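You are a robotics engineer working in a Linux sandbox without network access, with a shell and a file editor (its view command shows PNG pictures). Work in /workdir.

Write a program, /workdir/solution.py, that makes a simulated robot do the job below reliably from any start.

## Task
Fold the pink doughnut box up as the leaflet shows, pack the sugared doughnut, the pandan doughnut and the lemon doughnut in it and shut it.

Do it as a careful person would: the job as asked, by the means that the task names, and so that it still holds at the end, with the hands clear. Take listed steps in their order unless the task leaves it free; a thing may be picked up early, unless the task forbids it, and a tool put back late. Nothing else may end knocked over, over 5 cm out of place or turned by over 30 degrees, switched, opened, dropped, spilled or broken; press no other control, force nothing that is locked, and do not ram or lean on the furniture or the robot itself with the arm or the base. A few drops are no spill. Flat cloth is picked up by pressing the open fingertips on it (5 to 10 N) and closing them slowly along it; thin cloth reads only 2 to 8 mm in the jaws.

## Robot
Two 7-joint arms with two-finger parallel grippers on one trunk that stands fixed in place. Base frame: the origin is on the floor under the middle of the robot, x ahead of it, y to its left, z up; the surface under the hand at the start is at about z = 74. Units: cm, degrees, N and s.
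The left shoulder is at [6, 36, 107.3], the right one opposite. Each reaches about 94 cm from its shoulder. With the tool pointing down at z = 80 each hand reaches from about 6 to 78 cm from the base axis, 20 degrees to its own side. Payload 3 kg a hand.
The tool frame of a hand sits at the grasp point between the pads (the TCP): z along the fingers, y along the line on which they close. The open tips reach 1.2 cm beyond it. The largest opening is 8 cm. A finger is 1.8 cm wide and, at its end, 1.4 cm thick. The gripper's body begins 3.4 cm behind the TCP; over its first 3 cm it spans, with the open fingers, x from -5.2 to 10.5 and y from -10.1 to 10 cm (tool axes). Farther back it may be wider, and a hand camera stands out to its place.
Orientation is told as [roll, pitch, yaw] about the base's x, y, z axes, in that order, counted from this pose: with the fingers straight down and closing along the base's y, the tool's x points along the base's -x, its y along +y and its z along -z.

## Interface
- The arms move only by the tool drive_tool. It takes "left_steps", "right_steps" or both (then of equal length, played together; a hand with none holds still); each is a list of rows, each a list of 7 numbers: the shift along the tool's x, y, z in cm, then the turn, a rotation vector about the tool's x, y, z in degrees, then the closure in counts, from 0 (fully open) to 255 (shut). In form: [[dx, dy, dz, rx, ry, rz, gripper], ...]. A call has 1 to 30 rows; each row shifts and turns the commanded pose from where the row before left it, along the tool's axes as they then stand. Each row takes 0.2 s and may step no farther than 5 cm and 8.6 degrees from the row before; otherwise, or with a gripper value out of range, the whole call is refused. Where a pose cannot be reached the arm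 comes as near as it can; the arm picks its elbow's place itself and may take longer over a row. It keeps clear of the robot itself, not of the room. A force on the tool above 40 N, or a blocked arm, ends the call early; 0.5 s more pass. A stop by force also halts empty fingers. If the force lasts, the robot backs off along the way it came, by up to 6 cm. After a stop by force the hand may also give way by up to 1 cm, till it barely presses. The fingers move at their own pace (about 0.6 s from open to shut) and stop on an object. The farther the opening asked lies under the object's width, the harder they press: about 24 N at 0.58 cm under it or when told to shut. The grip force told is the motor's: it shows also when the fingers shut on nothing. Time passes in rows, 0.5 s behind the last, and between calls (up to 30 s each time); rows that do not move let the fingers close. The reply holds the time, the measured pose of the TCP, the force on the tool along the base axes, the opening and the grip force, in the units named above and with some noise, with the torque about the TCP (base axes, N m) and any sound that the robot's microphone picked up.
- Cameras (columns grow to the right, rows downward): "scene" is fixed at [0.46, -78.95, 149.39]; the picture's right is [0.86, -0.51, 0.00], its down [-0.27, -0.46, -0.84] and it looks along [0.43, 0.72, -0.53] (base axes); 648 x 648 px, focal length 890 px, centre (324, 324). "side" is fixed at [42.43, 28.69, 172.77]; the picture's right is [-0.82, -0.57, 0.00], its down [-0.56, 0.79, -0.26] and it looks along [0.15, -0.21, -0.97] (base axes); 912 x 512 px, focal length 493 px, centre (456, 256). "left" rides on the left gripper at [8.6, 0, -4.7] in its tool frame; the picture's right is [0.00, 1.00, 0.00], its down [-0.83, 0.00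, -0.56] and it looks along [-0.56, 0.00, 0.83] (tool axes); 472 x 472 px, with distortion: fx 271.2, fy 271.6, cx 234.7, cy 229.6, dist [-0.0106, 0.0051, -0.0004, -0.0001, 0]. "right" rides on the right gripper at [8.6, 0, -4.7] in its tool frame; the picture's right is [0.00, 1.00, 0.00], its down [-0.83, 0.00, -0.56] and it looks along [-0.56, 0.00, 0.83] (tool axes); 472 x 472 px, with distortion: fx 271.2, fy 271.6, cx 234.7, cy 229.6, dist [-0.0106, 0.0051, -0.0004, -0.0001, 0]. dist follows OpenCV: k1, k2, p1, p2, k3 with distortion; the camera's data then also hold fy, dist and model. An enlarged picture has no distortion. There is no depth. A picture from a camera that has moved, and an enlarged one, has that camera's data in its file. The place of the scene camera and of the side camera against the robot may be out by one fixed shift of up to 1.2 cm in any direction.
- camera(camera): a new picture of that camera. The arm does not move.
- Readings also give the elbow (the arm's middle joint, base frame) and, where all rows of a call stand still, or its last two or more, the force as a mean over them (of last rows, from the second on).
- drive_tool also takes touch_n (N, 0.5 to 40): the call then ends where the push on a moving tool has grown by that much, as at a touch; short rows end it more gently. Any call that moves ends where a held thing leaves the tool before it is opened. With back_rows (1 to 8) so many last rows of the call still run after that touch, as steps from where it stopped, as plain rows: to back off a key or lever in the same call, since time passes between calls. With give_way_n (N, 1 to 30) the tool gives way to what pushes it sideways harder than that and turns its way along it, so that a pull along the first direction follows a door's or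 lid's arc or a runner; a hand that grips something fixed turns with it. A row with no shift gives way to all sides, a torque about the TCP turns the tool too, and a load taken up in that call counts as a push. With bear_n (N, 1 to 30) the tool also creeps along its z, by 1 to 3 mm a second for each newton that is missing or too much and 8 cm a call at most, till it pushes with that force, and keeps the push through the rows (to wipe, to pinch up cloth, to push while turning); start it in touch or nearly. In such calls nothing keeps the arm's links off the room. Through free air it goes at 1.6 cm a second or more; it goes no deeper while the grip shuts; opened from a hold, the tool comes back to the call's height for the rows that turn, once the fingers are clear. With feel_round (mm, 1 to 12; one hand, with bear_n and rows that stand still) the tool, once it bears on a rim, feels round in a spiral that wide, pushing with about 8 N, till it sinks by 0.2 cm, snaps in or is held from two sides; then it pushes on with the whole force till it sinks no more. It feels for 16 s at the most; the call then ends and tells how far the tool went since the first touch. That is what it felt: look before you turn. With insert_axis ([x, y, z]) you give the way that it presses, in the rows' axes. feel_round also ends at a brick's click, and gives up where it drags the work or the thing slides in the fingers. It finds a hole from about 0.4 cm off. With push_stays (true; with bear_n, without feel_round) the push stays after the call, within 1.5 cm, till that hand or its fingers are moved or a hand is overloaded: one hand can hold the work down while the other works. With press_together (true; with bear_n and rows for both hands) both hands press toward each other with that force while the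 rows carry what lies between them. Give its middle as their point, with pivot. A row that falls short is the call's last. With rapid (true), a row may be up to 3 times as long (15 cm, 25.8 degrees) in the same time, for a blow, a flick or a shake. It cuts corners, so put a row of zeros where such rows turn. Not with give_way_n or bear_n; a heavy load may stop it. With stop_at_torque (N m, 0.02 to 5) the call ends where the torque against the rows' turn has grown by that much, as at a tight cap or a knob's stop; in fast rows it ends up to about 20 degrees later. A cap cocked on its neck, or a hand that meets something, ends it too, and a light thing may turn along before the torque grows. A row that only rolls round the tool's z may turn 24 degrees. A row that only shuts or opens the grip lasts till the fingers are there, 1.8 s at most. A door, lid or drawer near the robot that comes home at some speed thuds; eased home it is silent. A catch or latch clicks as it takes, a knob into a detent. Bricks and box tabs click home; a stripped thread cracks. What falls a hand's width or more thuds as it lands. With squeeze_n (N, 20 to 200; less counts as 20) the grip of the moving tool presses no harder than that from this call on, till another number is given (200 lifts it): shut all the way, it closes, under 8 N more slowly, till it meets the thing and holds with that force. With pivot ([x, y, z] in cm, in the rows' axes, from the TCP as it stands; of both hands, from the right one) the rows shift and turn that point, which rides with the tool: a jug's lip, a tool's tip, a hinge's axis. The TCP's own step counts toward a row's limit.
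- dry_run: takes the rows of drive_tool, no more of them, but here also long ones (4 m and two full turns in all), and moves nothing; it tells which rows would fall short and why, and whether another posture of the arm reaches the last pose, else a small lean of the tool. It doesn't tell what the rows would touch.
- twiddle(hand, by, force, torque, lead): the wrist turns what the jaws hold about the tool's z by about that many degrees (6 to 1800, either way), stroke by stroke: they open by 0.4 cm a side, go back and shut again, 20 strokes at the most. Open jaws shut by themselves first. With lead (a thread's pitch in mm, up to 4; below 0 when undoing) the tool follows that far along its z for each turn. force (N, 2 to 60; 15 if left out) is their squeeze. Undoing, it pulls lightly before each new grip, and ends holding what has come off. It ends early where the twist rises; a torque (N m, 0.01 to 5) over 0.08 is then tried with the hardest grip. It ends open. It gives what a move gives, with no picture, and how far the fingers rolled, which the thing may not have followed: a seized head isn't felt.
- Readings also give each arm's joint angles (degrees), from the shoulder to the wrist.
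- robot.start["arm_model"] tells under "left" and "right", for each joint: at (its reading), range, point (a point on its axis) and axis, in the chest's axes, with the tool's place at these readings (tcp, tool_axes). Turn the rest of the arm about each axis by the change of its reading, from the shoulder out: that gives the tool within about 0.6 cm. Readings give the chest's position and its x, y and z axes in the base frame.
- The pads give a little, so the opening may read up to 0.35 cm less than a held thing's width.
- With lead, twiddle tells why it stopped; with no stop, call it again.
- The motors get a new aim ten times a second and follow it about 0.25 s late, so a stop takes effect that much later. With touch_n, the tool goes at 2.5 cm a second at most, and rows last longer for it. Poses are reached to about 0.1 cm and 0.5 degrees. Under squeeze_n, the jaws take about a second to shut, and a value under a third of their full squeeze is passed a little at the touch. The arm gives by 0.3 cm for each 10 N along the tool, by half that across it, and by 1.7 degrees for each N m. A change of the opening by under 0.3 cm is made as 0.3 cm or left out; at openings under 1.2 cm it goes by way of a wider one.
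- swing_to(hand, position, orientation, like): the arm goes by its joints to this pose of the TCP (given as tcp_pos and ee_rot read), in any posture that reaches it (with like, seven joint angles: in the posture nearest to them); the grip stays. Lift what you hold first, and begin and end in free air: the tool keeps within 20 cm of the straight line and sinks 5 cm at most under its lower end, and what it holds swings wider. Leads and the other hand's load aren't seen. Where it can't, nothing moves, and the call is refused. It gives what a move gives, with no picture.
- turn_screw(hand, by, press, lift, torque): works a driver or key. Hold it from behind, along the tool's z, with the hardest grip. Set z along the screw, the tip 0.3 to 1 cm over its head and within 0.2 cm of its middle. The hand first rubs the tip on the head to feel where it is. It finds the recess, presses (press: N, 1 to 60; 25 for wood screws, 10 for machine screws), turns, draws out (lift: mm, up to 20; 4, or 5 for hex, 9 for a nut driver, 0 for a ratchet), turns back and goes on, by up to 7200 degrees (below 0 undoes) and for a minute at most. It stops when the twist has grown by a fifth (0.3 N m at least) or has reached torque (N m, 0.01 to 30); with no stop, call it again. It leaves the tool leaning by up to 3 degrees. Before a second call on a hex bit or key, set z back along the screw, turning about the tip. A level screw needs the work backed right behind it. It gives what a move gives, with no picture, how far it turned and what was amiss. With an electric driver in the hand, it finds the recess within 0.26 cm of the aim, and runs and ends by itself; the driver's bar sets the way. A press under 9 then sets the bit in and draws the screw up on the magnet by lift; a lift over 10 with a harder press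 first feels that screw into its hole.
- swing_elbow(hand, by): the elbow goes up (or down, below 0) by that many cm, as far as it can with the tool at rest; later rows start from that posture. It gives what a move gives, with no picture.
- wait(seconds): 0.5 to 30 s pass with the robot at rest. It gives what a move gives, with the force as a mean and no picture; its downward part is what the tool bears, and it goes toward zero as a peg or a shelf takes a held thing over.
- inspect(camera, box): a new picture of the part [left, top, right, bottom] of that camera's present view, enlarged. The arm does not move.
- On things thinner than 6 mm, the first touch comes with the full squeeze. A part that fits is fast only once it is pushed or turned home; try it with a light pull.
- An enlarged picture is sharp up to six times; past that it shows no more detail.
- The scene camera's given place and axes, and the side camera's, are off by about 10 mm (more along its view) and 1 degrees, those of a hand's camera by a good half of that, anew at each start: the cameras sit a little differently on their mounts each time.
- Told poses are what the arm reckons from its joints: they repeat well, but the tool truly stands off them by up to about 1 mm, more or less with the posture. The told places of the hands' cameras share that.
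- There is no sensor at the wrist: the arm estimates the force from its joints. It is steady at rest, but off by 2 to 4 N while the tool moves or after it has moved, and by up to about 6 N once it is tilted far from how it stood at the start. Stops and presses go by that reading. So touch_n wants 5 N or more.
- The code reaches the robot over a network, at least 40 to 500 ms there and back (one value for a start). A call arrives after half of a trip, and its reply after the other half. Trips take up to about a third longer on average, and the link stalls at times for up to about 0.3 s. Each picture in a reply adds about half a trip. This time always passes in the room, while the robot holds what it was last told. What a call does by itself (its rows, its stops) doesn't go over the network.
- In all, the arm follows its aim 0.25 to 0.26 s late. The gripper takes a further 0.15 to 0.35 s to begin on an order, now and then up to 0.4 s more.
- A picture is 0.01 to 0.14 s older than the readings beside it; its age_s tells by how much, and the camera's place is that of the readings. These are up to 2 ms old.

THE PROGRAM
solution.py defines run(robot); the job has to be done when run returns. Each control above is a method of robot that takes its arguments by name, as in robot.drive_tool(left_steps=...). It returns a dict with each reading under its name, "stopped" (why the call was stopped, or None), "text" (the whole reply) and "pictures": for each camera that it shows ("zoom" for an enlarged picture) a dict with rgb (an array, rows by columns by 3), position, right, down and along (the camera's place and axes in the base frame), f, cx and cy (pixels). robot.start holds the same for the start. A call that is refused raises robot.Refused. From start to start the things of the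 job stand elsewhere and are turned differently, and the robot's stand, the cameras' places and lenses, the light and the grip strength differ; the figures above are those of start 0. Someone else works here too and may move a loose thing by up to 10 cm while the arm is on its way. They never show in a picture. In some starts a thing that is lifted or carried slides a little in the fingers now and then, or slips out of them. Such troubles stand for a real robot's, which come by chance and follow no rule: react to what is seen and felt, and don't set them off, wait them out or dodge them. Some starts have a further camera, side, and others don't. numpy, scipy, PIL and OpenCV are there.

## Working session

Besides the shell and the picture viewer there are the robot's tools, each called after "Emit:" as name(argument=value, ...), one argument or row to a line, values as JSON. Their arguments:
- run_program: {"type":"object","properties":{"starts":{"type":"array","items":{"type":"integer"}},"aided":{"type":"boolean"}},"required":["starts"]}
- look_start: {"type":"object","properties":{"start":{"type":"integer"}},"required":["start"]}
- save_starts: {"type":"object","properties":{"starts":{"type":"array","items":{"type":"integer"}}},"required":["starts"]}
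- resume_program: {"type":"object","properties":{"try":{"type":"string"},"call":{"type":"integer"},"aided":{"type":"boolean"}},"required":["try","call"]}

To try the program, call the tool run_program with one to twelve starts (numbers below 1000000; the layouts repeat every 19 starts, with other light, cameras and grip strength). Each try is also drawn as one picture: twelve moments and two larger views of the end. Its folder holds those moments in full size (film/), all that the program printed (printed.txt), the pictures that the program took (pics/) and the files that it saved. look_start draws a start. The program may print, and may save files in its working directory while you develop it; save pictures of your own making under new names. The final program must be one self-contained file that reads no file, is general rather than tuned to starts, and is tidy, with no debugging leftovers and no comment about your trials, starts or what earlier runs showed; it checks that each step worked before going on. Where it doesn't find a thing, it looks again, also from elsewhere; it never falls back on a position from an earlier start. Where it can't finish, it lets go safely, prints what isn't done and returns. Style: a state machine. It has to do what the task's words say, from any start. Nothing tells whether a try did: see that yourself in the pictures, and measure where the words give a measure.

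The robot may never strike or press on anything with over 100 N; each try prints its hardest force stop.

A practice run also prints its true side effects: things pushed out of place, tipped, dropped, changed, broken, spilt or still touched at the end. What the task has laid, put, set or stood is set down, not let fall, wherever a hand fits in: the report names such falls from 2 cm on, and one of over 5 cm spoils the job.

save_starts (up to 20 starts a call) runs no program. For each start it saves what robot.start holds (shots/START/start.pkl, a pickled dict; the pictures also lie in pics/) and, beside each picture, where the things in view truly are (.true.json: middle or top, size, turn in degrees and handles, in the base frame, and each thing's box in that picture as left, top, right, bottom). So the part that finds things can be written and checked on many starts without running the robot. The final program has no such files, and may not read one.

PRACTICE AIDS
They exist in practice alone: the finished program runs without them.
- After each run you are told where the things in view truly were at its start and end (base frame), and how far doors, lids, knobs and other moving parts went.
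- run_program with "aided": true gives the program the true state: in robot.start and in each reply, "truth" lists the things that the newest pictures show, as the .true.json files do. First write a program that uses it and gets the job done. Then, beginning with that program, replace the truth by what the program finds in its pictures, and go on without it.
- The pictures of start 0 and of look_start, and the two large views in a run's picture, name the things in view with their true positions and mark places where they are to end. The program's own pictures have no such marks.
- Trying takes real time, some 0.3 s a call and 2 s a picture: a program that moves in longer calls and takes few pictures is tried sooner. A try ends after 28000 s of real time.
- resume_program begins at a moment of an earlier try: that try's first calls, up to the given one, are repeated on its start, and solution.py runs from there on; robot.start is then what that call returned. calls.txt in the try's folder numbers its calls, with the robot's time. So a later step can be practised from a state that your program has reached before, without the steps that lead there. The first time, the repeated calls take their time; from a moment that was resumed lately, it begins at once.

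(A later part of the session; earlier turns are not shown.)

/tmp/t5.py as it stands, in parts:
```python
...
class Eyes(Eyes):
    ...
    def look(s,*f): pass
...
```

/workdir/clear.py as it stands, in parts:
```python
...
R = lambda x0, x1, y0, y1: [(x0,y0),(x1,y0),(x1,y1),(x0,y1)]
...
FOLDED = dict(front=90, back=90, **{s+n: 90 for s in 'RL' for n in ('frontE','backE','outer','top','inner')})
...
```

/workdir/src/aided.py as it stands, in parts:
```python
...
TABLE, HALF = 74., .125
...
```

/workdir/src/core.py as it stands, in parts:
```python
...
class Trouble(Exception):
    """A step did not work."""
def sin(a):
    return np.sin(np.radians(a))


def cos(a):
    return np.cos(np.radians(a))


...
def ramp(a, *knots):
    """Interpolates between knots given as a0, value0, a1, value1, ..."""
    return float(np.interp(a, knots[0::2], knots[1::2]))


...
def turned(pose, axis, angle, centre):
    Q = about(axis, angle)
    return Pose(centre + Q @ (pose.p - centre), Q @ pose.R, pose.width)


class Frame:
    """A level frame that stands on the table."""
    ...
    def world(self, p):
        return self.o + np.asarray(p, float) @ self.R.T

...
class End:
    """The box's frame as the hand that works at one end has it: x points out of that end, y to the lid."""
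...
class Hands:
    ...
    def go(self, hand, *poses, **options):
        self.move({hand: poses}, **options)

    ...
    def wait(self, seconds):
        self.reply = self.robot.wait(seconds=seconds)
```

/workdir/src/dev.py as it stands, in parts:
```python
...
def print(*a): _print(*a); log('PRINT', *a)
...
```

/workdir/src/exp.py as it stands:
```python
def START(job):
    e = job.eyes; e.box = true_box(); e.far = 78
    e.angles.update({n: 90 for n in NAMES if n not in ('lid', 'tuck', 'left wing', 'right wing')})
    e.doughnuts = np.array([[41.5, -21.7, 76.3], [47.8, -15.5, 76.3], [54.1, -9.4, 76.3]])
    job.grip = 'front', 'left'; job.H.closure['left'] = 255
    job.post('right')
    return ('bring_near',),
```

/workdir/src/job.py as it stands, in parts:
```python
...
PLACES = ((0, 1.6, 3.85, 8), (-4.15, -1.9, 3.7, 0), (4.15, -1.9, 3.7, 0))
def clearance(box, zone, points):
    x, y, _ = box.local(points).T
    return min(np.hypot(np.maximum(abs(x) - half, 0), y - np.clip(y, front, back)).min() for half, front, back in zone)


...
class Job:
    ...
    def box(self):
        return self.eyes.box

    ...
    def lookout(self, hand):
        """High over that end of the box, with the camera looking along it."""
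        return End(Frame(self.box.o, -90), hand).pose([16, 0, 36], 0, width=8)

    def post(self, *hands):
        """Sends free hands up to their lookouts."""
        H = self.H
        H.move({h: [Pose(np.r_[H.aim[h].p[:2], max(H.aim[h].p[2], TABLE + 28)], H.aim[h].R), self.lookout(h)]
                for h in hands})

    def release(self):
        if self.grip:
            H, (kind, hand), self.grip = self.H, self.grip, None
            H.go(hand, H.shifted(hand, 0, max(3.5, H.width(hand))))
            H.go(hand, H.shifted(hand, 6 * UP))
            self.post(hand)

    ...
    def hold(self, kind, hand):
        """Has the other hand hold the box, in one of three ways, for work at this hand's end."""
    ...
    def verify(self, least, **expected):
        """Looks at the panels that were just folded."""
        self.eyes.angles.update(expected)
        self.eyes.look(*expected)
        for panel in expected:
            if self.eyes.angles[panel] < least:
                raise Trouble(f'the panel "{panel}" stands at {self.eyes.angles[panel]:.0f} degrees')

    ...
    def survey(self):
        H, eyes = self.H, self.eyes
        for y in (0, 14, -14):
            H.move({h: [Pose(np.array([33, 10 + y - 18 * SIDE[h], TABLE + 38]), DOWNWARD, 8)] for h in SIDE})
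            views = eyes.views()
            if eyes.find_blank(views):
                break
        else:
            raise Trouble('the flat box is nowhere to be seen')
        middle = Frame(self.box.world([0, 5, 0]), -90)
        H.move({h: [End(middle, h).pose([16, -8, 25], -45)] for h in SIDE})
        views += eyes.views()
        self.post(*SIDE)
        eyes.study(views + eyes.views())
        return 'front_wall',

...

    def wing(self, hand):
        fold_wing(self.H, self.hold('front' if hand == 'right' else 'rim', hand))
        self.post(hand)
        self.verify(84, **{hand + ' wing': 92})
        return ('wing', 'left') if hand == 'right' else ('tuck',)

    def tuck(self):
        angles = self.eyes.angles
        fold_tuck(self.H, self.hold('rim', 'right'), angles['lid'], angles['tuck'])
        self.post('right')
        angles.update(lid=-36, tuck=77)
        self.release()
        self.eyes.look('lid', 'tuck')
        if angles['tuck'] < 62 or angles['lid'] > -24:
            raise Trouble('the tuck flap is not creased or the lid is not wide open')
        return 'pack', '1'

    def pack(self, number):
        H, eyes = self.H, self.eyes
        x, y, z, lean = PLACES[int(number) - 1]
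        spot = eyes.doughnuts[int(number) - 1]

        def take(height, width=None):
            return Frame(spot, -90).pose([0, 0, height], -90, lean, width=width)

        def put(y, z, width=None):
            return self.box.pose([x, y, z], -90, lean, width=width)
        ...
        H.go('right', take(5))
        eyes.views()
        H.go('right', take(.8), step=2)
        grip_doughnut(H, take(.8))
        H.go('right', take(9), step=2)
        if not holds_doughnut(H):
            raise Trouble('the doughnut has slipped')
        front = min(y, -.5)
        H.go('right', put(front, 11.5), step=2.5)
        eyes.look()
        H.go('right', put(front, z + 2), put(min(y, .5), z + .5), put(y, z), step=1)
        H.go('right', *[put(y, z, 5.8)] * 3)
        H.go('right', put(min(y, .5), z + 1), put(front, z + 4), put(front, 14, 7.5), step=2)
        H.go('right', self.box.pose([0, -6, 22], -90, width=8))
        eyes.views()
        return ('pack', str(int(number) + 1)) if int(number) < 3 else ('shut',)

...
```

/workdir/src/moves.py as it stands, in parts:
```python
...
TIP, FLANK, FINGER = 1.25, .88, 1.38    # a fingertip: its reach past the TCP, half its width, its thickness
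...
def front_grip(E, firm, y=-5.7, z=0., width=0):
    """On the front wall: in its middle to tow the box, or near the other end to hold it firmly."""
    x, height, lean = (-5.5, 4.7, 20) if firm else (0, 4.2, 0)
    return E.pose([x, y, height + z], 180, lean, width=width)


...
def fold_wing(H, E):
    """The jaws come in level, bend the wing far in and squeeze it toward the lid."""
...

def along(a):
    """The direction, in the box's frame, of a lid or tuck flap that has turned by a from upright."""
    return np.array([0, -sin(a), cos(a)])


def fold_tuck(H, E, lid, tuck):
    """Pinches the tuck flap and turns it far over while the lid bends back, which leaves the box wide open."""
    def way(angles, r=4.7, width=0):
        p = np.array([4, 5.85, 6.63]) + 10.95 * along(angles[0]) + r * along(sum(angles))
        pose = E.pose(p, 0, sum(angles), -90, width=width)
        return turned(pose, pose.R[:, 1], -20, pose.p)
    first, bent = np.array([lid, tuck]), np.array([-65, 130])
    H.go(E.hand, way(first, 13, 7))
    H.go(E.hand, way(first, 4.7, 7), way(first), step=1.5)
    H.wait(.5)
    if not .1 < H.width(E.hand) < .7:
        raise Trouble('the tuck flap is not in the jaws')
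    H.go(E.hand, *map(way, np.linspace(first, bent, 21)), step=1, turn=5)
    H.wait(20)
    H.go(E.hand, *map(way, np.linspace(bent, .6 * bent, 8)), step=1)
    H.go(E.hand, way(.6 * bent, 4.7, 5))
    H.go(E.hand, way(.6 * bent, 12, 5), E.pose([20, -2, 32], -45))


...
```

```bash
cd /workdir; cat src_old/steps.py | sed -n 1,330p | grep -n "hold_side" ; sed -n '/def hold_side/,/^def [a-z_]*(/p' src_old/steps.py; sed -n '/def free_side/,/^def [a-z_]*(/p' src_old/steps.py; cat fake.py; cat /tmp/t5.py; cat /tmp/smoke.py
```

```text
230:def hold_side(H, S, note, press=.3):
def hold_side(H, S, note, press=.3):
    g = lambda y, z, w: S.pose([-10.5, y, z], -90, 30, width=w)
    H.go(S.other, g(-10, 24, 4.5), g(-6, 10, 4.5))
    H.go(S.other, g(-3.1, 7, 4.5), g(-3.1, 5.2 + press, 4.5), g(-3.1, 5.2 + press, 0), step=1.5)
    H.go(S.other, g(-3.1, 5.2 + press, 0), g(-3.1, 5.2, 0), step=.2); note('pinch')


def free_side(H, S):
def free_side(H, S):
    g = lambda y, z, w: S.pose([-10.5, y, z], -90, 30, width=w)
    H.go(S.other, H.shifted(S.other, [0, 0, 0], 3.5)); H.go(S.other, g(-3.1, 7.5, 3.5), g(-7, 12, 3.5), g(-10, 24, 8))


def fold_wing(H, S, note, top=156, seconds=20, lid=5.9):
"""Kinematics-only stand-in for the robot: follows rows by differential IK and notes where it falls short."""
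import pickle, numpy as np
from scipy.spatial.transform import Rotation as Rot
S0 = pickle.load(open('/workdir/shots/5/start.pkl', 'rb'))
def rodr(k, a):
    K = np.array([[0, -k[2], k[1]], [k[2], 0, -k[0]], [-k[1], k[0], 0]])
    return np.eye(3) + np.sin(a) * K + (1 - np.cos(a)) * K @ K
def logR(R):
    v = np.array([R[2, 1] - R[1, 2], R[0, 2] - R[2, 0], R[1, 0] - R[0, 1]]) / 2
    s = np.linalg.norm(v); a = np.arctan2(s, (np.trace(R) - 1) / 2)
    return v if s < 1e-9 else v * a / s
class Arm:
    def __init__(s, hand):
        m = S0['arm_model'][hand]; s.at = np.radians(m['at']); s.ax = np.array(m['axis']); s.ax /= np.linalg.norm(s.ax, axis=1)[:, None]
        s.pt = np.array(m['point']) + [0, 0, 107.29]; s.rng = np.radians(m['range']); s.tcp = np.array(S0[hand + '_tcp_pos'])
        s.R0 = Rot.from_matrix(np.array(m['tool_axes']).T).as_matrix(); s.q = s.at.copy(); s.p, s.R = s.fk(s.q)[:2]
    def fk(s, q):
        R, t, A, P = np.eye(3), np.zeros(3), [], []
        for i in range(7):
            A.append(R @ s.ax[i]); P.append(R @ s.pt[i] + t)
            Q = rodr(s.ax[i], q[i] - s.at[i]); t = R @ (s.pt[i] - Q @ s.pt[i]) + t; R = R @ Q
        p = R @ s.tcp + t; A, P = np.array(A), np.array(P)
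        return p, R @ s.R0, np.vstack([np.cross(A, p - P).T / 30, A.T]), P
    def solve(s, p, R):
        q = s.q.copy(); lo, hi = s.rng.T.copy(); lo[3] = np.radians(27); mid, half = (lo + hi) / 2, (hi - lo) / 2
        for it in range(25):
            pp, RR, J, P = s.fk(q); e = np.r_[(p - pp) / 30, logR(R @ RR.T)]
            if it > 1 and np.abs(e).max() < 1e-3: break
            free = np.ones(7)
            for _ in range(2):
                Jf = J * free; G = Jf.T @ np.linalg.inv(Jf @ Jf.T + 1e-3 * np.eye(6))
                u = (q - mid) / half; pull = -.1 * u ** 7 * (it < 2); pull[2] -= .01 * q[2] * (it < 2)
                dq = G @ e + (np.eye(7) - G @ Jf) @ (pull * free)
                hit = ((q + dq < lo) | (q + dq > hi)) & ((q <= lo + 1e-6) | (q >= hi - 1e-6))
                if not hit.any(): break
                free[hit] = 0
            q = np.clip(q + dq * min(1, .3 / max(1e-9, np.abs(dq).max())), lo, hi)
        s.jump = np.degrees(np.abs(q - s.q).max()); s.q = q; s.P = P
        return np.linalg.norm(e[:3]) * 30, np.degrees(np.linalg.norm(e[3:]))
class Fake:
    Refused = RuntimeError
    def __init__(s):
        s.arms = {h: Arm(h) for h in ('left', 'right')}; s.w = {'left': 8, 'right': 8}; s.n = 0; s.clock = 0; s.reset(); s.start = s.reply(); s.trace = []
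    def reset(s): s.worst = {h: dict(short=0, reach=0, jump=0, margin=999, joint=0) for h in s.arms}
    def reply(s):
        r = dict(stopped=None, text='', clock=s.clock)
        for h, a in s.arms.items():
            r.update({h + '_tcp_pos': a.p, h + '_ee_rot': Rot.from_matrix(a.R @ np.diag([-1., 1, -1])).as_euler('xyz', degrees=True), h + '_wrist_force': np.zeros(3),
                      h + '_grip_width': s.w[h], h + '_grip_force': 2., h + '_joint angles': np.degrees(a.q)})
        return r
    def wait(s, seconds): s.clock += seconds; return s.reply()
    def drive_tool(s, **kw):
        for h, a in s.arms.items():
            for row in kw.get(h + '_steps', []):
                a.p = a.p + a.R @ row[:3]; a.R = a.R @ Rot.from_rotvec(row[3:6], degrees=True).as_matrix(); s.w[h] = 8 * (1 - row[6] / 255)
                d, t = a.solve(a.p, a.R); W = s.worst[h]
                m = np.degrees(np.minimum(a.q - a.rng[:, 0], a.rng[:, 1] - a.q))
                if m.min() < W['margin']: W['margin'], W['joint'] = m.min(), m.argmin() + 1
                W['short'] = max(W['short'], d, t / 3); W['reach'] = max(W['reach'], np.linalg.norm(a.P[4] - a.P[0])); W['jump'] = max(W['jump'], a.jump)
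                s.trace.append((h, a.p, a.R, s.w[h]))
        return s.reply()
    def brief(s):
        out = ' '.join(f"{h[0].upper()}:r{W['reach']:.0f}" + (f" SHORT{W['short']:.1f}" if W['short'] > .15 else '') + (f" j{W['joint']}m{W['margin']:.0f}" if W['margin'] < 8 else '') + (f" jump{W['jump']:.0f}" if W['jump'] > 30 else '') for h, W in s.worst.items() if W['reach'])
        s.reset(); return out
import sys,time,re,json,glob; sys.path.insert(0,'/workdir')
from fake import *
for f in ('core','aided','moves','job'): exec(open(f'/workdir/src/{f}.py').read())
import fake
def layout(i):
    T={}
    for f in glob.glob(f'/workdir/shots/{i}/pics/*.true.json'):
        for t in json.load(open(f))['things']: T[t['name']]=t
    return np.array([T[n+' doughnut']['centre'] for n in ('sugared','pandan','lemon')])
class Eyes(Eyes):
    def views(s): return []
    def look(s,*f): pass
    def find_blank(s,v): b=BLANKS[I]; s.box=Frame([b[0],b[1],74],b[2]); return True
    def study(s,v): s.far=EDGES[I]+49; s.doughnuts=layout(I)
class F2(Fake):
    def reply(s):
        r=super().reply()
        for h in SIDE:
            if s.w[h]==0: r[h+'_grip_width']=.6
        r['text']='click'; return r
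    def drive_tool(s,**kw):
        r=super().drive_tool(**kw); b=s.brief()
        names,fr=[],sys._getframe(1)
        while fr.f_code.co_name!='run':
            if fr.f_code.co_name not in ('go','move'): names.append(fr.f_code.co_name)
            fr=fr.f_back
        b=' '.join(x for x in re.split(' (?=[LR]:)',b) if re.search('SHORT|r7[12]',x))
        if b: OUT.append(('/'.join(names[::-1]),b))
        if names[0]=='tow': OUT.append(('to',str(np.round(s.arms['left'].p[:2]))))
        return r
for I in eval(sys.argv[1]):
    OUT=[]; j=Job(F2()); print=lambda *a:None; j.run(); del print
    seen={}
    for n,b in OUT: seen.setdefault(n,[]).append(b)
    print(I,j.box.o[:2],' | '.join(f'{n} {b[0] if n!="to" else b[1::2] if 0 else sorted(set(b))}' for n,b in seen.items()))
import sys,os,runpy; sys.path.insert(0,'/workdir'); os.chdir('/tmp')
from fake import *
class F2(Fake):
    def reply(s):
        r=super().reply()
        for h in ('left','right'):
            if s.w[h]==0: r[h+'_grip_width']=.6
        r['text']='click'; r['truth']=[dict(name='pink doughnut box',centre=[50,20,74.1],yaw=-90,tilt=0)]; return r
    def camera(s,camera): return dict(text='',pictures={camera:S0['pictures'][camera]})
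runpy.run_path('/workdir/solution.py')['run'](F2())
```

```bash
cd /workdir; cat clear.py; ./lg 230 | sed -n 20,110p
```

```text
"""Offline clearance of a hand against the box's panels (box frame = base frame)."""
import numpy as np, cv2
def rot(axis, a):
    axis = np.array(axis, float); axis /= np.linalg.norm(axis)
    return cv2.Rodrigues(axis * np.radians(a))[0]
def mirror(P): return [(-x, y) for x, y in P]
EAR = [(10.5,11.95),(13.3,11.75),(15.75,10.35),(15.75,6.4),(15.35,6.0),(10.5,6.0)]
WING = [(9.7,22.45),(15.3,20.45),(15.3,17.05),(14.3,15.6),(13.3,14.4),(12.3,13.4),(10.7,12.55),(9.7,12.4)]
R = lambda x0, x1, y0, y1: [(x0,y0),(x1,y0),(x1,y1),(x0,y1)]
P = {'base': (None, None, None, R(-10.82,10.82,-5.65,5.65)),
     'front': ('base', (0,-5.65), (-1,0), R(-10.5,10.5,-12.15,-5.65)),
     'back': ('base', (0,5.65), (1,0), R(-10.5,10.5,5.65,12.16)),
     'lid': ('back', (0,12.16), (1,0), R(-9.8,9.8,12.16,23.11)),
     'tuck': ('lid', (0,23.11), (1,0), [(-9.27,23.11),(9.27,23.11),(9.27,26.6),(8.57,28.3),(6.87,29),(-6.87,29),(-8.57,28.3),(-9.27,26.6)])}
for s, k in (('R', 1), ('L', -1)):
    m = (lambda Q: Q) if k > 0 else mirror
    P[s+'frontE'] = ('front', (k*10.5,0), (0,-k), m([(x,-y) for x, y in EAR]))
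    P[s+'backE'] = ('back', (k*10.5,0), (0,-k), m(EAR))
    P[s+'outer'] = ('base', (k*10.82,0), (0,-k), m(R(10.82,17.34,-5.8,5.8)))
    P[s+'top'] = (s+'outer', (k*17.34,0), (0,-k), m(R(17.34,18,-5.4,5.4)))
    P[s+'inner'] = (s+'top', (k*18,0), (0,-k), m(R(18,24.4,-5.3,5.3)))
    P[s+'wing'] = ('lid', (k*9.7,0), (0,-k), m(WING))
def samples(poly, d=.3):
    poly = np.array(poly, np.float32); out = []
    for a, b in zip(poly, np.roll(poly, -1, 0)):
        n = int(np.linalg.norm(b - a) / d) + 1; out += [a + (b - a) * i / n for i in range(n)]
    lo, hi = poly.min(0), poly.max(0)
    out += [(x, y) for x in np.arange(lo[0], hi[0], 2*d) for y in np.arange(lo[1], hi[1], 2*d) if cv2.pointPolygonTest(poly, (float(x), float(y)), False) > 0]
    return np.c_[np.array(out), np.full(len(out), .125)]
PTS = {n: samples(v[3]) for n, v in P.items()}
FOLDED = dict(front=90, back=90, **{s+n: 90 for s in 'RL' for n in ('frontE','backE','outer','top','inner')})
def place(ang):
    T = {}
    for n, (par, pt, ax, _) in P.items():
        if par is None: T[n] = (np.eye(3), np.zeros(3)); continue
        Q = rot([*ax, 0], ang.get(n, 0)); c = np.array([*pt, .125]); R0, t0 = T[par]
        T[n] = (R0 @ Q, R0 @ (c - Q @ c) + t0)
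    return {n: PTS[n] @ T[n][0].T + T[n][1] for n in P}
def sbox(p, lo, hi):
    q = np.maximum(np.array(lo) - p, p - np.array(hi))
def parts(p, w):
    a = p.copy(); a[:, 1] = abs(a[:, 1]) - w / 2
    s = a.copy(); s[:, 1] -= np.interp(-s[:, 2], [.5, 2.2], [0, 1.22])
    b = p.copy(); b[:, 0] = abs(b[:, 0]) - np.interp(-b[:, 2], [3.4, 6], [2, 3.1])
    A, B = np.array([3, 0, -9.]), np.array([9.3, 0, -6.4]); t = np.clip((p - A) @ (B - A) / ((B - A) @ (B - A)), 0, 1)
    cyl = np.c_[np.hypot(p[:, 0], p[:, 1]), 0 * p[:, 0], p[:, 2]]
    return {'tip': sbox(a, [-.88, 0, -.5], [.88, 1.38, 1.25]), 'finger': sbox(s, [-.88, 0, -3.4], [.88, 1.38, -.5]),
            'body': sbox(b, [-9, -10.2, -12.6], [0, 10.2, -3.4]), 'black': sbox(p, [-5.2, -1.6, -8.9], [-2.7, 1.6, -4.6]),
            'cam': np.linalg.norm(p - B, axis=1) - 2, 'stalk': np.linalg.norm(p - A - t[:, None] * (B - A), axis=1) - .6,
            'wrist': sbox(cyl, [-9, -9, -30], [5.5, 9, -12.6])}
TABLE = np.array([(x, y, 0) for x in np.arange(-45, 45, .7) for y in np.arange(-35, 35, .7)])
def clearance(pose, w, ang, limit=1.0, extra={}):
    out = []
    for n, Q in {**place(ang), 'table': TABLE, **extra}.items():
        for k, d in parts((Q - pose.p) @ pose.R, w).items():
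            m = d.min() - (.125 if n in P else 0)
            if m < limit: out.append((round(float(m), 1), k, n))
    return ' '.join(f'{k}/{n}:{m}' for m, k, n in sorted(out))
30 wing/fold_wing t690 R(28.0,0.1,18.0)F(-1,1,-0)w6.5J(36,8,-3,132,0,39,32) box(-0.1,0.1,0.2)y1 
31 wing/post t694 R(15.8,-0.0,35.9)F(1,1,-1)w8.0J(38,7,5,105,-1,68,-47) box(-0.1,0.0,0.2)y1 
34 wing/hold/release t697 L(-5.3,-5.6,4.8)F(-2,-1,0)w3.5J(31,16,-14,150,71,24,-140) box(0.0,0.0,0.1)y0 
35 wing/hold/release t698 L(-5.2,-5.7,10.4)F(-2,-0,1)w3.5J(32,4,-17,155,54,26,-124) box(0.0,0.0,0.1)y0 
36 wing/hold/release t701 L(-15.8,0.2,35.7)F(-1,-1,1)w8.0J(14,-21,-12,136,-5,64,-86) box(0.0,0.0,0.1)y0 
37 wing/hold/approach t704 R(11.8,0.0,10.6)F(1,1,3)w8.0J(26,30,19,119,69,20,-115) box(0.0,0.0,0.1)y0 
40 wing/hold t706 R(11.9,0.0,8.8)F(2,-0,1)w8.0J(27,32,18,118,72,20,-118) box(0.0,0.0,0.1)y0 
41 wing/hold t708 R(11.8,0.1,7.6)F(2,-3,22)w8.0J(26,34,20,117,75,18,-122) box(0.0,0.0,0.2)y0 
44 wing/fold_wing t716 L(-20.8,10.4,13.2)F(-3,-3,-4)w2.0J(-19,41,-8,106,67,98,28) box(0.0,0.0,0.1)y0 
45 wing/fold_wing t719 L(-14.7,10.5,12.3)F(-3,-3,-3)w2.0J(-15,39,-5,111,71,93,28) box(0.0,0.0,0.1)y0 
46 wing/fold_wing t723 L(-8.0,5.1,12.2)F(-5,-3,-4)w1.7J(-10,32,-4,125,75,88,22) box(-0.1,-0.2,0.3)y1t1 Lwing=155 lid=-2
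47 wing/fold_wing t744  box(-0.1,-0.2,0.4)y1t1 
48 wing/fold_wing t746 L(-11.8,6.1,12.3)F(-3,-2,-3)w6.5J(-13,34,-6,121,72,91,24) box(-0.2,-0.1,0.1)y1 Lwing=92
49 wing/fold_wing t750 L(-27.9,-0.1,17.8)F(-2,-0,0)w6.5J(-5,-2,-11,147,-1,35,-14) box(-0.2,-0.2,0.1)y1 
50 wing/post t754 L(-15.9,0.2,35.7)F(-2,-2,0)w8.0J(12,-21,-11,136,-5,64,-86) box(-0.2,-0.2,0.1)y1 
53 tuck/hold/release t757 R(12.1,0.1,7.4)F(2,1,18)w8.0J(26,35,19,117,74,19,-121) box(0.0,0.0,0.1)y0 
54 tuck/hold/release t758 R(12.0,-0.0,12.6)F(0,-0,-2)w8.0J(27,27,18,120,68,22,-112) box(0.0,0.0,0.1)y0 
55 tuck/hold/release t761 R(15.9,-0.5,36.0)F(-0,-0,0)w8.0J(34,7,9,105,-2,68,-46) box(0.0,0.0,0.1)y0 
56 tuck/hold/approach t764 L(-11.8,-0.2,10.4)F(-2,-2,-0)w8.0J(25,13,-30,144,65,50,-147) box(0.0,0.0,0.1)y0 
59 tuck/hold t766 L(-11.8,-0.2,8.6)F(-3,-2,0)w8.0J(24,17,-28,142,68,50,-150) box(0.0,0.0,0.1)y0 
60 tuck/hold t769 L(-12.0,-0.1,7.3)F(-4,-7,23)w8.0J(23,19,-28,141,70,52,-152) box(0.0,0.1,0.2)y0 
63 tuck/fold_tuck t772 R(3.9,6.3,30.5)F(1,-2,-0)w7.0J(35,27,10,89,13,53,-55) box(0.0,0.0,0.1)y0 
64 tuck/fold_tuck t776 R(3.9,6.2,22.1)F(-0,-1,1)w0.3J(34,32,11,94,14,43,-58) box(0.0,0.0,0.2)y0 
65 tuck/fold_tuck t777  box(0.0,0.0,0.2)y0 
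66 tuck/fold_tuck t782 R(3.9,11.5,13.2)F(1,-3,-1)w0.3J(88,71,-52,103,12,-28,-32) box(0.5,-2.4,3.3)y2t33 lid=-25 tuck=123
67 tuck/fold_tuck t803  box(0.5,-2.3,3.3)y2t34 
68 tuck/fold_tuck t806 R(3.9,9.8,18.7)F(3,1,-0)w0.3J(63,38,-22,107,-12,-4,-37) box(0.5,-1.7,2.1)y2t19 lid=-18 tuck=76
69 tuck/fold_tuck t807 R(3.9,9.8,18.7)F(0,1,-0)w5.0J(63,38,-22,107,-12,-4,-37) box(0.7,-1.8,1.1)y2t10 lid=-23 tuck=72
70 tuck/fold_tuck t810 R(19.9,-1.9,32.0)F(-2,0,-2)w5.0J(75,3,-35,117,2,61,-8) box(1.1,-1.2,0.1)y3 tuck=67
71 tuck/post t813 R(15.8,-0.4,36.0)F(1,1,-0)w8.0J(72,9,-30,105,4,68,-51) box(1.1,-1.2,0.1)y3 
72 tuck/release t814 L(-11.8,-0.3,6.5)F(-2,-2,1)w8.0J(23,20,-27,141,72,50,-153) box(1.1,-1.2,0.1)y3 
73 tuck/release t815 L(-11.8,-0.3,12.4)F(-3,-1,0)w8.0J(25,9,-30,144,61,50,-143) box(1.1,-1.2,0.1)y3 
74 tuck/release/post t818 L(-15.9,0.5,35.8)F(-2,-2,1)w8.0J(13,-21,-12,136,-5,64,-86) box(1.1,-1.2,0.1)y3 
77 pack t823 R(39.4,-18.2,26.2)F(-1,3,-1)w7.5J(50,-41,-24,164,-19,56,42) box(0.0,0.0,0.1)y0 
80 pack t826 R(39.9,-14.4,14.5)F(-2,-1,1)w7.5J(45,-14,-26,169,-29,18,46) box(0.0,0.0,0.1)y0 
83 pack t828 R(40.2,-10.3,7.5)F(-1,-2,-1)w7.5J(42,9,-20,162,-7,2,29) box(0.0,0.0,0.1)y0 
86 pack t831 R(40.2,-10.3,3.3)F(-0,1,1)w7.5J(35,18,-13,160,-5,-6,28) box(0.0,0.0,0.1)y0 
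87 pack/grip_doughnut t832 R(40.2,-10.3,3.3)F(0,1,1)w5.7J(35,18,-12,160,-5,-6,28) box(0.0,0.0,0.1)y0 
88 pack/grip_doughnut t834 R(40.2,-10.3,3.3)F(0,1,1)w5.2J(35,18,-13,160,-5,-6,28) box(0.0,0.0,0.1)y0 
89 pack/grip_doughnut t836  box(0.0,0.0,0.1)y0 
90 pack t837 R(40.3,-10.3,11.5)F(-1,1,-1)w5.2J(48,-1,-29,163,-19,11,37) box(0.0,0.0,0.1)y0 
91 pack t842 R(-0.0,-0.5,11.3)F(-0,0,1)w5.2J(63,39,-11,97,0,40,50) box(0.0,0.0,0.1)y0 
94 pack t846 R(0.1,1.6,3.7)F(0,-2,0)w5.2J(61,50,-10,91,3,35,48) box(0.0,0.0,0.1)y0 
95 pack t848 R(0.1,1.6,3.7)F(-0,-2,0)w5.8J(61,50,-10,91,3,35,48) box(0.0,0.0,0.1)y0 
96 pack t850 R(0.0,-0.5,13.9)F(-1,0,-1)w7.5J(64,36,-12,98,1,42,49) box(0.0,0.0,0.1)y0 
97 pack t851 R(-0.0,-6.0,21.9)F(-0,-0,1)w8.0J(64,26,-9,100,4,55,48) box(0.0,0.0,0.1)y0 
100 pack t855 R(33.8,-11.5,26.1)F(-0,0,0)w7.5J(52,-22,-20,152,-10,50,39) box(0.0,0.0,0.1)y0 
103 pack t858 R(34.2,-7.6,14.5)F(-1,-1,1)w7.5J(52,1,-24,150,-0,29,28) box(0.0,0.0,0.1)y0 
106 pack t860 R(34.5,-3.6,7.4)F(-0,0,-1)w7.5J(50,18,-21,143,17,22,14) box(0.0,0.0,0.1)y0 
109 pack t863 R(34.6,-3.5,3.2)F(-0,-0,0)w7.5J(45,25,-15,141,22,16,10) box(0.0,0.0,0.1)y0 
110 pack/grip_doughnut t864 R(34.6,-3.5,3.2)F(-0,-0,0)w5.7J(45,25,-15,141,22,16,10) box(0.0,0.0,0.1)y0 
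111 pack/grip_doughnut t866 R(34.6,-3.5,3.2)F(-0,-1,1)w5.2J(45,25,-15,141,22,16,10) box(0.0,0.0,0.1)y0 
   ! 111 stopped in row 3 (right hand): the held thing left the tool; the commanded pose is now the measured one
112 pack/grip_doughnut t867 L(-17.0,2.7,36.0)F(-1,-1,1)w8.0J(13,-21,-12,136,-5,65,-86) R(34.5,-3.7,3.1)F(-0,0,2)w5.3J(45,25,-15,141,23,16,10) box(0.0,0.0,0.1)y0 
113 pack/grip_doughnut t868  box(0.0,0.0,0.1)y0 
114 pack/grip_doughnut t870 R(34.5,-3.7,3.1)F(-1,-0,-0)w5.7J(45,25,-15,141,23,16,10) box(0.0,0.0,0.1)y0 
115 pack/grip_doughnut t871 R(34.5,-3.7,3.1)F(-1,-0,-0)w4.5J(45,25,-15,141,23,16,10) box(0.0,0.0,0.1)y0 
   ! 115 stopped in row 3 (right hand): the held thing left the tool; the commanded pose is now the measured one
116 pack/grip_doughnut t872 L(-17.0,2.7,36.0)F(-1,-1,1)w8.0J(13,-21,-12,136,-5,65,-86) R(34.5,-3.7,3.1)F(-1,-0,-0)w5.2J(45,25,-15,141,23,16,10) box(0.0,0.0,0.1)y0 
117 pack/grip_doughnut t874  box(0.0,0.0,0.1)y0 
118 pack/grip_doughnut t875 R(34.5,-3.7,3.1)F(-1,-0,-0)w5.8J(45,25,-15,141,23,16,10) box(0.0,0.0,0.1)y0 
119 pack/grip_doughnut t877 R(34.5,-3.7,3.2)F(-1,-0,-0)w5.0J(45,25,-15,141,23,16,10) box(0.0,0.0,0.1)y0 
   ! 119 stopped in row 2 (right hand): the held thing left the tool; the commanded pose is now the measured one
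120 pack/grip_doughnut t878 L(-17.0,2.7,36.0)F(-1,-1,1)w8.0J(13,-21,-12,136,-5,65,-86) R(34.5,-3.7,3.2)F(-1,-0,0)w5.1J(45,25,-15,141,23,16,10) box(0.0,0.0,0.1)y0 
121 pack/grip_doughnut t880  box(0.0,0.0,0.1)y0 
122 pack t882 R(34.5,-3.8,11.4)F(-0,-1,-0)w5.0J(51,11,-24,144,10,26,19) box(0.0,0.0,0.1)y0 
123 pack t886 R(-4.1,-1.9,11.4)F(1,-2,1)w5.1J(65,45,-12,85,11,51,45) box(0.0,0.0,0.1)y0 
126 pack t890 R(-4.2,-1.8,3.6)F(1,0,-0)w5.1J(64,53,-10,83,12,45,45) box(0.0,0.0,0.1)y0 
127 pack t891 R(-4.2,-1.8,3.6)F(1,0,-0)w5.8J(64,53,-10,83,12,45,45) box(0.0,0.0,0.1)y0 
128 pack t894 R(-4.2,-1.9,13.9)F(-2,1,-1)w7.5J(66,43,-13,85,11,53,45) box(0.0,0.0,0.1)y0 
129 pack t895 R(-0.1,-6.0,21.9)F(-1,2,1)w8.0J(69,26,-14,101,8,54,47) box(0.0,0.0,0.1)y0 
132 pack t898 R(28.3,-4.9,25.9)F(2,1,-3)w7.5J(56,-7,-23,137,-3,49,36) box(0.0,0.0,0.1)y0 
135 pack t901 R(28.6,-1.0,14.4)F(1,-1,-2)w7.5J(58,13,-26,134,10,34,23) box(0.0,0.0,0.1)y0 
138 pack t904 R(28.9,3.1,7.3)F(-2,1,1)w7.5J(51,28,-20,126,19,29,16) box(0.0,0.0,0.1)y0 
141 pack t906 R(28.9,3.1,3.1)F(-0,-0,0)w7.5J(48,33,-17,125,22,25,14) box(0.0,0.0,0.1)y0 
142 pack/grip_doughnut t908 R(29.0,3.1,3.0)F(0,-1,0)w5.8J(48,33,-17,125,22,25,14) box(0.0,0.0,0.1)y0 
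143 pack/grip_doughnut t910 R(29.0,3.1,3.0)F(0,-1,0)w5.3J(48,33,-17,125,22,25,14) box(0.0,0.0,0.1)y0 
144 pack/grip_doughnut t912  box(0.0,0.0,0.1)y0 
145 pack t914 R(28.9,3.0,11.3)F(2,1,-1)w5.3J(54,22,-24,127,16,33,18) box(0.0,0.0,0.1)y0 
146 pack t917 R(4.1,-1.9,11.4)F(0,-1,1)w5.3J(67,36,-17,103,14,44,37) box(-1.8,-0.3,0.1)y2 
149 pack t921 R(4.2,-1.9,3.7)F(-1,0,1)w5.3J(65,46,-14,98,16,38,36) box(0.0,0.0,0.1)y0 
150 pack t923 R(4.2,-1.9,3.7)F(-1,0,1)w5.8J(65,46,-14,98,16,38,36) box(0.0,0.0,0.1)y0 
151 pack t925 R(4.2,-1.9,14.0)F(-1,-0,-2)w7.5J(68,35,-18,100,14,47,37) box(0.0,0.0,0.1)y0 
152 pack t926 R(0.0,-6.0,22.0)F(1,-2,-2)w8.0J(73,28,-18,98,10,56,44) box(0.0,0.0,0.1)y0 
155 shut/post t929 R(0.0,-6.0,27.5)F(-1,-1,-2)w8.0J(73,24,-18,94,8,62,45) box(0.0,0.0,0.1)y0 
   ! 155 right hand out of reach, approached as far as the arm can: row 2 (row 2: the arm would meet the other arm; short by 0.5 cm and 0.0 degrees)
PRINT shut: a pose is out of reach
156 recover/withdraw/post t930 L(-15.0,3.6,36.0)F(-2,-0,0)w8.0J(13,-21,-12,136,-5,65,-86) R(0.0,-6.0,27.4)F(-1,-1,-2)w8.0J(73,25,-18,94,8,62,45) box(0.0,0.0,0.1)y0 
   ! 156 right hand out of reach, approached as far as the arm can: row 1 (row 1: the arm would meet the other arm; short by 0.5 cm and 0.0 degrees)
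PRINT shut: a pose is out of reach
157 recover/withdraw/post t931 L(-15.0,3.6,36.0)F(-2,-0,0)w8.0J(13,-21,-12,136,-5,65,-86) R(0.0,-6.0,27.4)F(-1,-1,-2)w8.0J(73,25,-18,94,8,62,45) box(0.0,0.0,0.1)y0 
```

```bash
cd /workdir && python3 - <<'EOF'
import re
p='src/moves.py'; s=open(p).read()
old=s[s.index('def fold_wing'):s.index('def along(a)')]
new='''def fold_wing(H, E, lid):
    """The jaws come in level, bend the wing far in and squeeze it toward the lid."""
    def beside(p, at=(0, 0, 0), width=None):
        return turned(E.pose(p, 180, 80, 0, at, width), E.box.R[:, 0], lid, E.box.world([0, 5.65, 6.63]))

    def way(e):
        r = ramp(e, 60, 4.3, 120, 3.4)
        w = min(6.5, r * sin(e) + .3 + ramp(e, 110, 2.8, 156, 0)) if e > 90 else ramp(e, 30, 2, 70, 6.5)
        touch = [9.7 + r * cos(e) + HALF * sin(e), 5.9 - r * sin(e) + HALF * cos(e), 13.2]
        return beside(touch, (FLANK, -w / 2 - ramp(e, 70, FINGER, 110, 0), TIP), w)
    H.go(E.hand, E.pose([28, 0, 18], -90, width=2), E.pose([26, 5, 17], -135, 40, 0), beside([21, 10.5, 13.4]))
    H.go(E.hand, way(-30), step=1.5)
    H.go(E.hand, *map(way, [*range(-20, 131, 10), 138, 146, 156]), step=1)
    H.wait(20)
    H.go(E.hand, *map(way, (140, 120, 100, 80)), step=1.5)
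    H.go(E.hand, beside([21, 4, 13.4]), E.pose([26, 0, 17], -135, 40, 0), E.pose([28, 0, 18], -90))


'''
s=s.replace(old,new).replace('np.array([-65, 130])','np.array([-68, 130])')
open(p,'w').write(s)
p='src/job.py'; s=open(p).read()
s=s.replace('pose([16, 0, 36], 0, width=8)','pose([21, 0, 35], 0, width=8)')
old=s[s.index('    def wing(self, hand)'):s.index('    def pack(self, number)')]
new='''    def wing(self, hand):
        fold_wing(self.H, self.hold('front' if hand == 'right' else 'rim', hand), self.eyes.angles['lid'])
        self.post(hand)
        self.verify(84, **{hand + ' wing': 92})
        return ('tuck',) if hand == 'right' else ('pack', '1')

    def tuck(self):
        angles = self.eyes.angles
        fold_tuck(self.H, self.hold('front', 'right'), angles['lid'], angles['tuck'])
        self.post('right')
        angles.update(lid=-38, tuck=77)
        self.eyes.look('lid', 'tuck')
        if angles['tuck'] < 62 or angles['lid'] > -24:
            raise Trouble('the tuck flap is not creased or the lid is not wide open')
        return 'wing', 'left'

'''
s=s.replace(old,new)
s=s.replace('''        H, eyes = self.H, self.eyes
        x, y, z, lean = PLACES''','''        H, eyes = self.H, self.eyes
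        self.release()
        x, y, z, lean = PLACES''')
s=s.replace("H.go('right', put(front, 11.5), step=2.5)","H.go('right', self.box.pose([22, -4, 11.5], -90, lean), put(-4, 11.5), step=2.5)")
s=s.replace("H.go('right', put(front, z + 2),","H.go('right', put(front, 11), put(front, z + 2),")
s=s.replace("H.go('right', self.box.pose([0, -6, 22], -90, width=8))","H.go('right', self.box.pose([4, -6, 22], -90, width=8))")
open(p,'w').write(s)
EOF
cat > /tmp/c1.py <<'EOF'
import sys; sys.path.insert(0,'/workdir')
from clear import *
import clear
for f in ('core','aided','moves'): exec(open(f'/workdir/src/{f}.py').read())
E=End(Frame([0,0,0],0),'right')
def way(angles, r=4.7, width=0):
    p = np.array([4, 5.85, 6.63]) + 10.95 * along(angles[0]) + r * along(sum(angles))
    pose = E.pose(p, 0, sum(angles), -90, width=width)
    return turned(pose, pose.R[:, 1], -20, pose.p)
for b in ((-65,130),(-68,130),(-72,130)):
  for k in (.6,.8,1):
    a=np.array(b)*k
    print(b,k,clearance(way(a),.3,dict(FOLDED,lid=a[0],tuck=a[1],Rwing=94),1.2))
print(clearance(front_grip(E,True),.3,dict(FOLDED,lid=0,tuck=0,Rwing=94),2))
print(clearance(front_grip(E,True),.3,dict(FOLDED,lid=-38,tuck=77,Rwing=94),2))
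def beside(p, at=(0, 0, 0), width=None):
    return turned(E.pose(p, 180, 80, 0, at, width), E.box.R[:, 0], lid, E.box.world([0, 5.65, 6.63]))
def way(e):
    r = ramp(e, 60, 4.3, 120, 3.4)
    w = min(6.5, r * sin(e) + .3 + ramp(e, 110, 2.8, 156, 0)) if e > 90 else ramp(e, 30, 2, 70, 6.5)
    touch = [9.7 + r * cos(e) + HALF * sin(e), 5.9 - r * sin(e) + HALF * cos(e), 13.2]
    return beside(touch, (FLANK, -w / 2 - ramp(e, 70, FINGER, 110, 0), TIP), w)
for lid in (-38,-45):
  for e in (-30,0,60,90,120,156):
    print(lid,e,clearance(way(e),way(e).width,dict(FOLDED,lid=lid,tuck=77,Lwing=94,Rwing=max(e,0)),1.5))
  print(clearance(beside([21,10.5,13.4]),2,dict(FOLDED,lid=lid,tuck=77,Lwing=94),2.5))
EOF
python3 /tmp/c1.py; python3 /tmp/t5.py "range(19)"
```

```text
(-65, 130) 0.6 finger/tuck:-0.1 tip/tuck:-0.1 body/tuck:1.1
(-65, 130) 0.8 tip/tuck:-0.1 finger/tuck:-0.0 body/tuck:1.0
(-65, 130) 1 body/back:-0.1 body/lid:-0.1 tip/tuck:-0.1 finger/tuck:-0.0 body/Rinner:0.3 body/Rtop:0.3 body/Router:0.8 body/Rwing:0.8 body/tuck:1.0 body/RbackE:1.1
(-68, 130) 0.6 finger/tuck:-0.1 tip/tuck:-0.1 body/tuck:1.1
(-68, 130) 0.8 tip/tuck:-0.1 finger/tuck:-0.0 body/tuck:1.1
(-68, 130) 1 body/back:-0.1 body/lid:-0.1 tip/tuck:-0.1 finger/tuck:-0.0 body/Rinner:0.5 body/Rtop:0.5 body/Rwing:0.8 body/Router:1.0 body/tuck:1.0
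(-72, 130) 0.6 finger/tuck:-0.1 tip/tuck:-0.1 body/tuck:1.1
(-72, 130) 0.8 tip/tuck:-0.1 finger/tuck:-0.0 body/tuck:1.1
(-72, 130) 1 body/back:-0.1 body/lid:-0.1 tip/tuck:-0.1 finger/tuck:-0.0 body/Rinner:0.7 body/Rtop:0.7 body/Rwing:0.8 body/tuck:1.0 body/Router:1.2
finger/front:0.0 tip/front:-0.0 body/front:0.5 body/Lwing:1.0 body/lid:1.0 body/tuck:1.0 body/back:1.2 body/Linner:1.6 body/Ltop:1.6 body/LfrontE:2.0
finger/front:0.0 tip/front:-0.0 body/front:0.5 body/back:1.2 body/lid:1.2 body/Linner:1.6 body/Ltop:1.6 body/Lwing:1.6 body/LfrontE:2.0
-38 -30 body/table:0.6
-38 0 tip/Rwing:0.3 finger/Rwing:0.4
-38 60 tip/Rwing:0.2
-38 90 tip/Rwing:0.1
-38 120 tip/Rwing:0.0 finger/Rwing:1.4
-38 156 tip/Rwing:-0.1 tip/lid:0.3 finger/lid:0.4 finger/Rwing:0.5 body/lid:1.1 body/Rwing:1.2
body/table:1.2
-45 -30 body/table:-0.7
-45 0 body/table:0.3 tip/Rwing:0.3 finger/Rwing:0.4
-45 60 tip/Rwing:0.2
-45 90 tip/Rwing:0.1
-45 120 tip/Rwing:0.0 finger/Rwing:1.4
-45 156 tip/Rwing:-0.1 tip/lid:0.3 finger/lid:0.4 finger/Rwing:0.5 body/lid:1.1 body/Rwing:1.2
body/table:-0.4
0 [51. 20.] to ['[38. 13.]', '[45. 20.]']
1 [49.  23.5] to ['[32. 16.]', '[43. 23.]']
2 [50.5 20. ] to ['[33. 12.]', '[45. 20.]']
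3 [50. 20.] to ['[33. 12.]', '[44. 20.]']
4 [48.5 20. ] to ['[31. 25.]', '[43. 20.]', '[43. 27.]']
5 [50. 20.] to ['[37. 18.]', '[44. 20.]', '[45. 26.]']
6 [50. 20.] to ['[38. 20.]', '[44. 20.]', '[45. 28.]']
7 [50. 22.] to ['[37. 25.]', '[44. 22.]', '[45. 35.]']
8 [49.5 20. ] to ['[32. 15.]', '[44. 20.]']
9 [50. 20.] to ['[44. 20.]', '[45. 26.]', '[48. 19.]']
10 [50. 20.] to ['[43. 18.]', '[44. 20.]', '[45. 25.]']
11 [50. 26.] to ['[41. 28.]', '[44. 26.]', '[45. 37.]']
12 [49.5 23. ] to ['[32. 20.]', '[44. 23.]']
13 [50.5 20. ] to ['[33. 12.]', '[45. 20.]'] | pack R:r58 SHORT15.0 j1m0 | shut/post R:r59 SHORT8.0 j1m0
14 [51. 23.] to ['[37. 12.]', '[45. 23.]']
15 [51. 20.] to ['[37. 12.]', '[45. 20.]']
16 [50. 20.] to ['[33. 25.]', '[44. 20.]', '[44. 28.]']
17 [51. 20.] to ['[38. 16.]', '[45. 20.]'] | side_wall/roll_flap R:r56 SHORT5.6 j1m0 | side_wall/roll_flap/clamp R:r56 SHORT6.8 j1m0 | tuck/fold_tuck R:r61 SHORT3.4 j1m0 | pack R:r58 SHORT14.5 j1m0 | shut/post R:r59 SHORT8.3 j1m0
18 [50. 20.] to ['[38. 22.]', '[44. 20.]', '[45. 31.]']
```

```bash
cd /workdir; sed -n '/def fold_tuck/,/^def shut/p' src_old/steps.py; grep -i -n "tuck" runs/049_start5/log.txt | tail -12 | cut -c1-260
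```

```text
def fold_tuck(H, S, note, back=65, top=130, seconds=20, y=5.85):
    def way(L, t, r=4.7, width=0):
        p = [4, y - 10.95 * sin(L) - r * sin(L + t), 6.63 + 10.95 * cos(L) + r * cos(L + t)]
        return S.pose(p, 0, L + t, -90, width=width)
    H.go(S.hand, S.pose([26, 0, 32], -90, width=7), way(0, 0, 13, 7))
    H.go(S.hand, way(0, 0, 4.7, 7), way(0, 0), step=1.5); H.wait(.5); note(f'pinch {H.width(S.hand)}')
    for K in (np.linspace(0, .5, 11), np.linspace(.5, 1, 11)):
        H.go(S.hand, *[way(-back * k, top * k) for k in K], step=1, turn=5); note('turn')
    H.wait(seconds); note('held')
    L, t = -.6 * back, .6 * top
    H.go(S.hand, *[way(-back + k * (L + back), top + k * (t - top)) for k in np.linspace(0, 1, 8)], step=1); note('eased')
    H.go(S.hand, way(L, t, 4.7, 5)); H.go(S.hand, way(L, t, 12, 5), S.pose([20, -2, 30], -45)); note('away')




def shut_lid(H, S, note, start=(-36, 77), y=5.55, x=-3):
1:7 pinch t530 R(44.8,-2.2,29.7)e(0.0,0.0,0.1)F(0,1,0) box(0.0,0.0,0.1)y0t0 back=88 front=90 LfrontE=90 Linner=91 Louter=90 Ltop=88 RbackE=83 RfrontE=94 tuck=0
30:50 away t665 R(28.0,0.1,18.1)e(-0.0,0.1,0.1)F(-1,2,-1) box(-0.1,0.1,0.1)y1t0 back=90 front=90 LfrontE=90 Linner=92 Louter=90 Ltop=88 lid=-1 Rwing=91 Rtop=82 tuck=0
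31:56 pinch t679 L(-27.9,-2.5,24.1)e(0.0,0.0,0.1)F(-2,-1,1) box(0.0,0.0,0.1)y0t0 back=90 front=90 Linner=92 lid=-1 RbackE=90 RfrontE=90 Rinner=98 Rwing=91 Router=90 Rtop=83 tuck=0
39:64 away t719 L(-28.0,0.1,18.0)e(0.0,0.1,0.0)F(-1,-1,0) box(-0.1,-0.1,0.1)y0t0 back=90 front=90 Lwing=93 lid=-1 RbackE=90 RfrontE=90 Rinner=98 Rwing=90 Router=90 Rtop=83 tuck=0
40:67 pinch 0.28 t728 L(-4.0,5.9,22.3)e(-0.0,0.1,0.0)F(-1,-3,1) box(-0.1,-0.2,0.1)y0t0 back=90 front=90 Lwing=93 lid=-1 RbackE=90 RfrontE=90 Rinner=98 Rwing=90 Router=90 Rtop=83 tuck=2
41:68 turn t732 L(-3.9,9.2,20.2)e(0.1,-0.0,0.4)F(0,-4,8) box(-0.1,0.0,0.1)y0t0 back=84 front=90 Lwing=93 lid=-23 RbackE=90 RfrontE=90 Rinner=98 Rwing=90 Router=90 Rtop=83 tuck=61
42:69 turn t735 L(-4.0,11.6,13.5)e(0.0,0.1,0.3)F(-3,-1,2) box(-0.1,-0.1,0.1)y0t0 back=87 front=90 Lwing=93 lid=-61 RbackE=90 RfrontE=90 Rinner=98 Rwing=90 Router=90 Rtop=83 tuck=128
43:70 held t756 L(-3.9,11.5,13.5)e(0.1,0.0,0.3)F(-2,-2,1) box(-0.1,-0.1,0.1)y0t0 back=87 front=90 Lwing=93 lid=-62 RbackE=90 RfrontE=90 Rinner=98 Rwing=90 Router=90 Rtop=83 tuck=129
44:71 eased t759 L(-4.0,9.8,18.8)e(0.0,0.0,-0.0)F(-1,-4,-0) box(-0.2,-0.1,0.2)y0t0 back=89 front=90 Lwing=93 lid=-39 RbackE=90 RfrontE=90 Rinner=98 Rwing=90 Router=90 Rtop=83 tuck=78
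45:73 away t765 L(-20.0,-2.0,30.1)e(0.0,0.0,0.1)F(-1,-1,1) box(-0.1,-0.2,0.1)y0t0 back=89 front=90 Linner=92 lid=-36 RbackE=90 RfrontE=90 Rinner=98 Rwing=90 Router=90 Rtop=83 tuck=77
```

```bash
cd /workdir && python3 - <<'EOF'
p='src/moves.py'; s=open(p).read()
along=s[s.index('def along(a)'):s.index('def fold_tuck')]
s=s.replace(along,'')
old=s[s.index('def fold_wing'):s.index('def fold_tuck')]
new=along+'''def fold_wing(H, E, lid):
    """The jaws come in level, bend the wing far in and squeeze it toward the lid."""
    def beside(x, ahead, at=(0, 0, 0), width=None):
        p = np.array([x, 5.85, 6.63]) + 6.6 * along(lid) + ahead * along(lid + 90)
        return turned(E.pose(p, 180, 80, 0, at, width), E.box.R[:, 0], .7 * lid, E.box.world(p))

    def way(e):
        r = ramp(e, 60, 4.3, 120, 3.4)
        w = min(6.5, r * sin(e) + .3 + ramp(e, 110, 2.8, 156, 0)) if e > 90 else ramp(e, 30, 2, 70, 6.5)
        return beside(9.7 + r * cos(e) + HALF * sin(e), r * sin(e) - HALF * cos(e),
                      (FLANK, -w / 2 - ramp(e, 70, FINGER, 110, 0), TIP), w)
    H.go(E.hand, E.pose([28, 0, 18], -90, width=2), E.pose([26, 5, 17], -135, 40, 0), beside(21, -4.6))
    H.go(E.hand, way(-25), step=1.5)
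    H.go(E.hand, *map(way, [*range(-20, 131, 10), 138, 146, 156]), step=1)
    H.wait(20)
    H.go(E.hand, *map(way, (140, 120, 100, 80)), step=1.5)
    H.go(E.hand, beside(21, 2), E.pose([26, 0, 17], -135, 40, 0), E.pose([28, 0, 18], -90))


'''
s=s.replace(old,new).replace('def way(angles, r=4.7','def way(angles, r=4.9').replace('way(first, 4.7, 7)','way(first, 4.9, 7)').replace('way(.6 * bent, 4.7, 5)','way(.6 * bent, 4.9, 5)').replace('pose.R[:, 1], -20, pose.p','pose.R[:, 1], -14, pose.p')
open(p,'w').write(s)
EOF
./build.sh core.py aided.py moves.py job.py dev.py exp.py && python3 /tmp/smoke.py | tail -5; cat /tmp/log.txt | tail -3 | cut -c1-200
```

```text
The box is folded, packed and shut.
134 shut t112  box(0.0,0.0,0.1)y0 
PRINT The box is folded, packed and shut.
real seconds 0.5750069618225098 cpu 1.207105709
```

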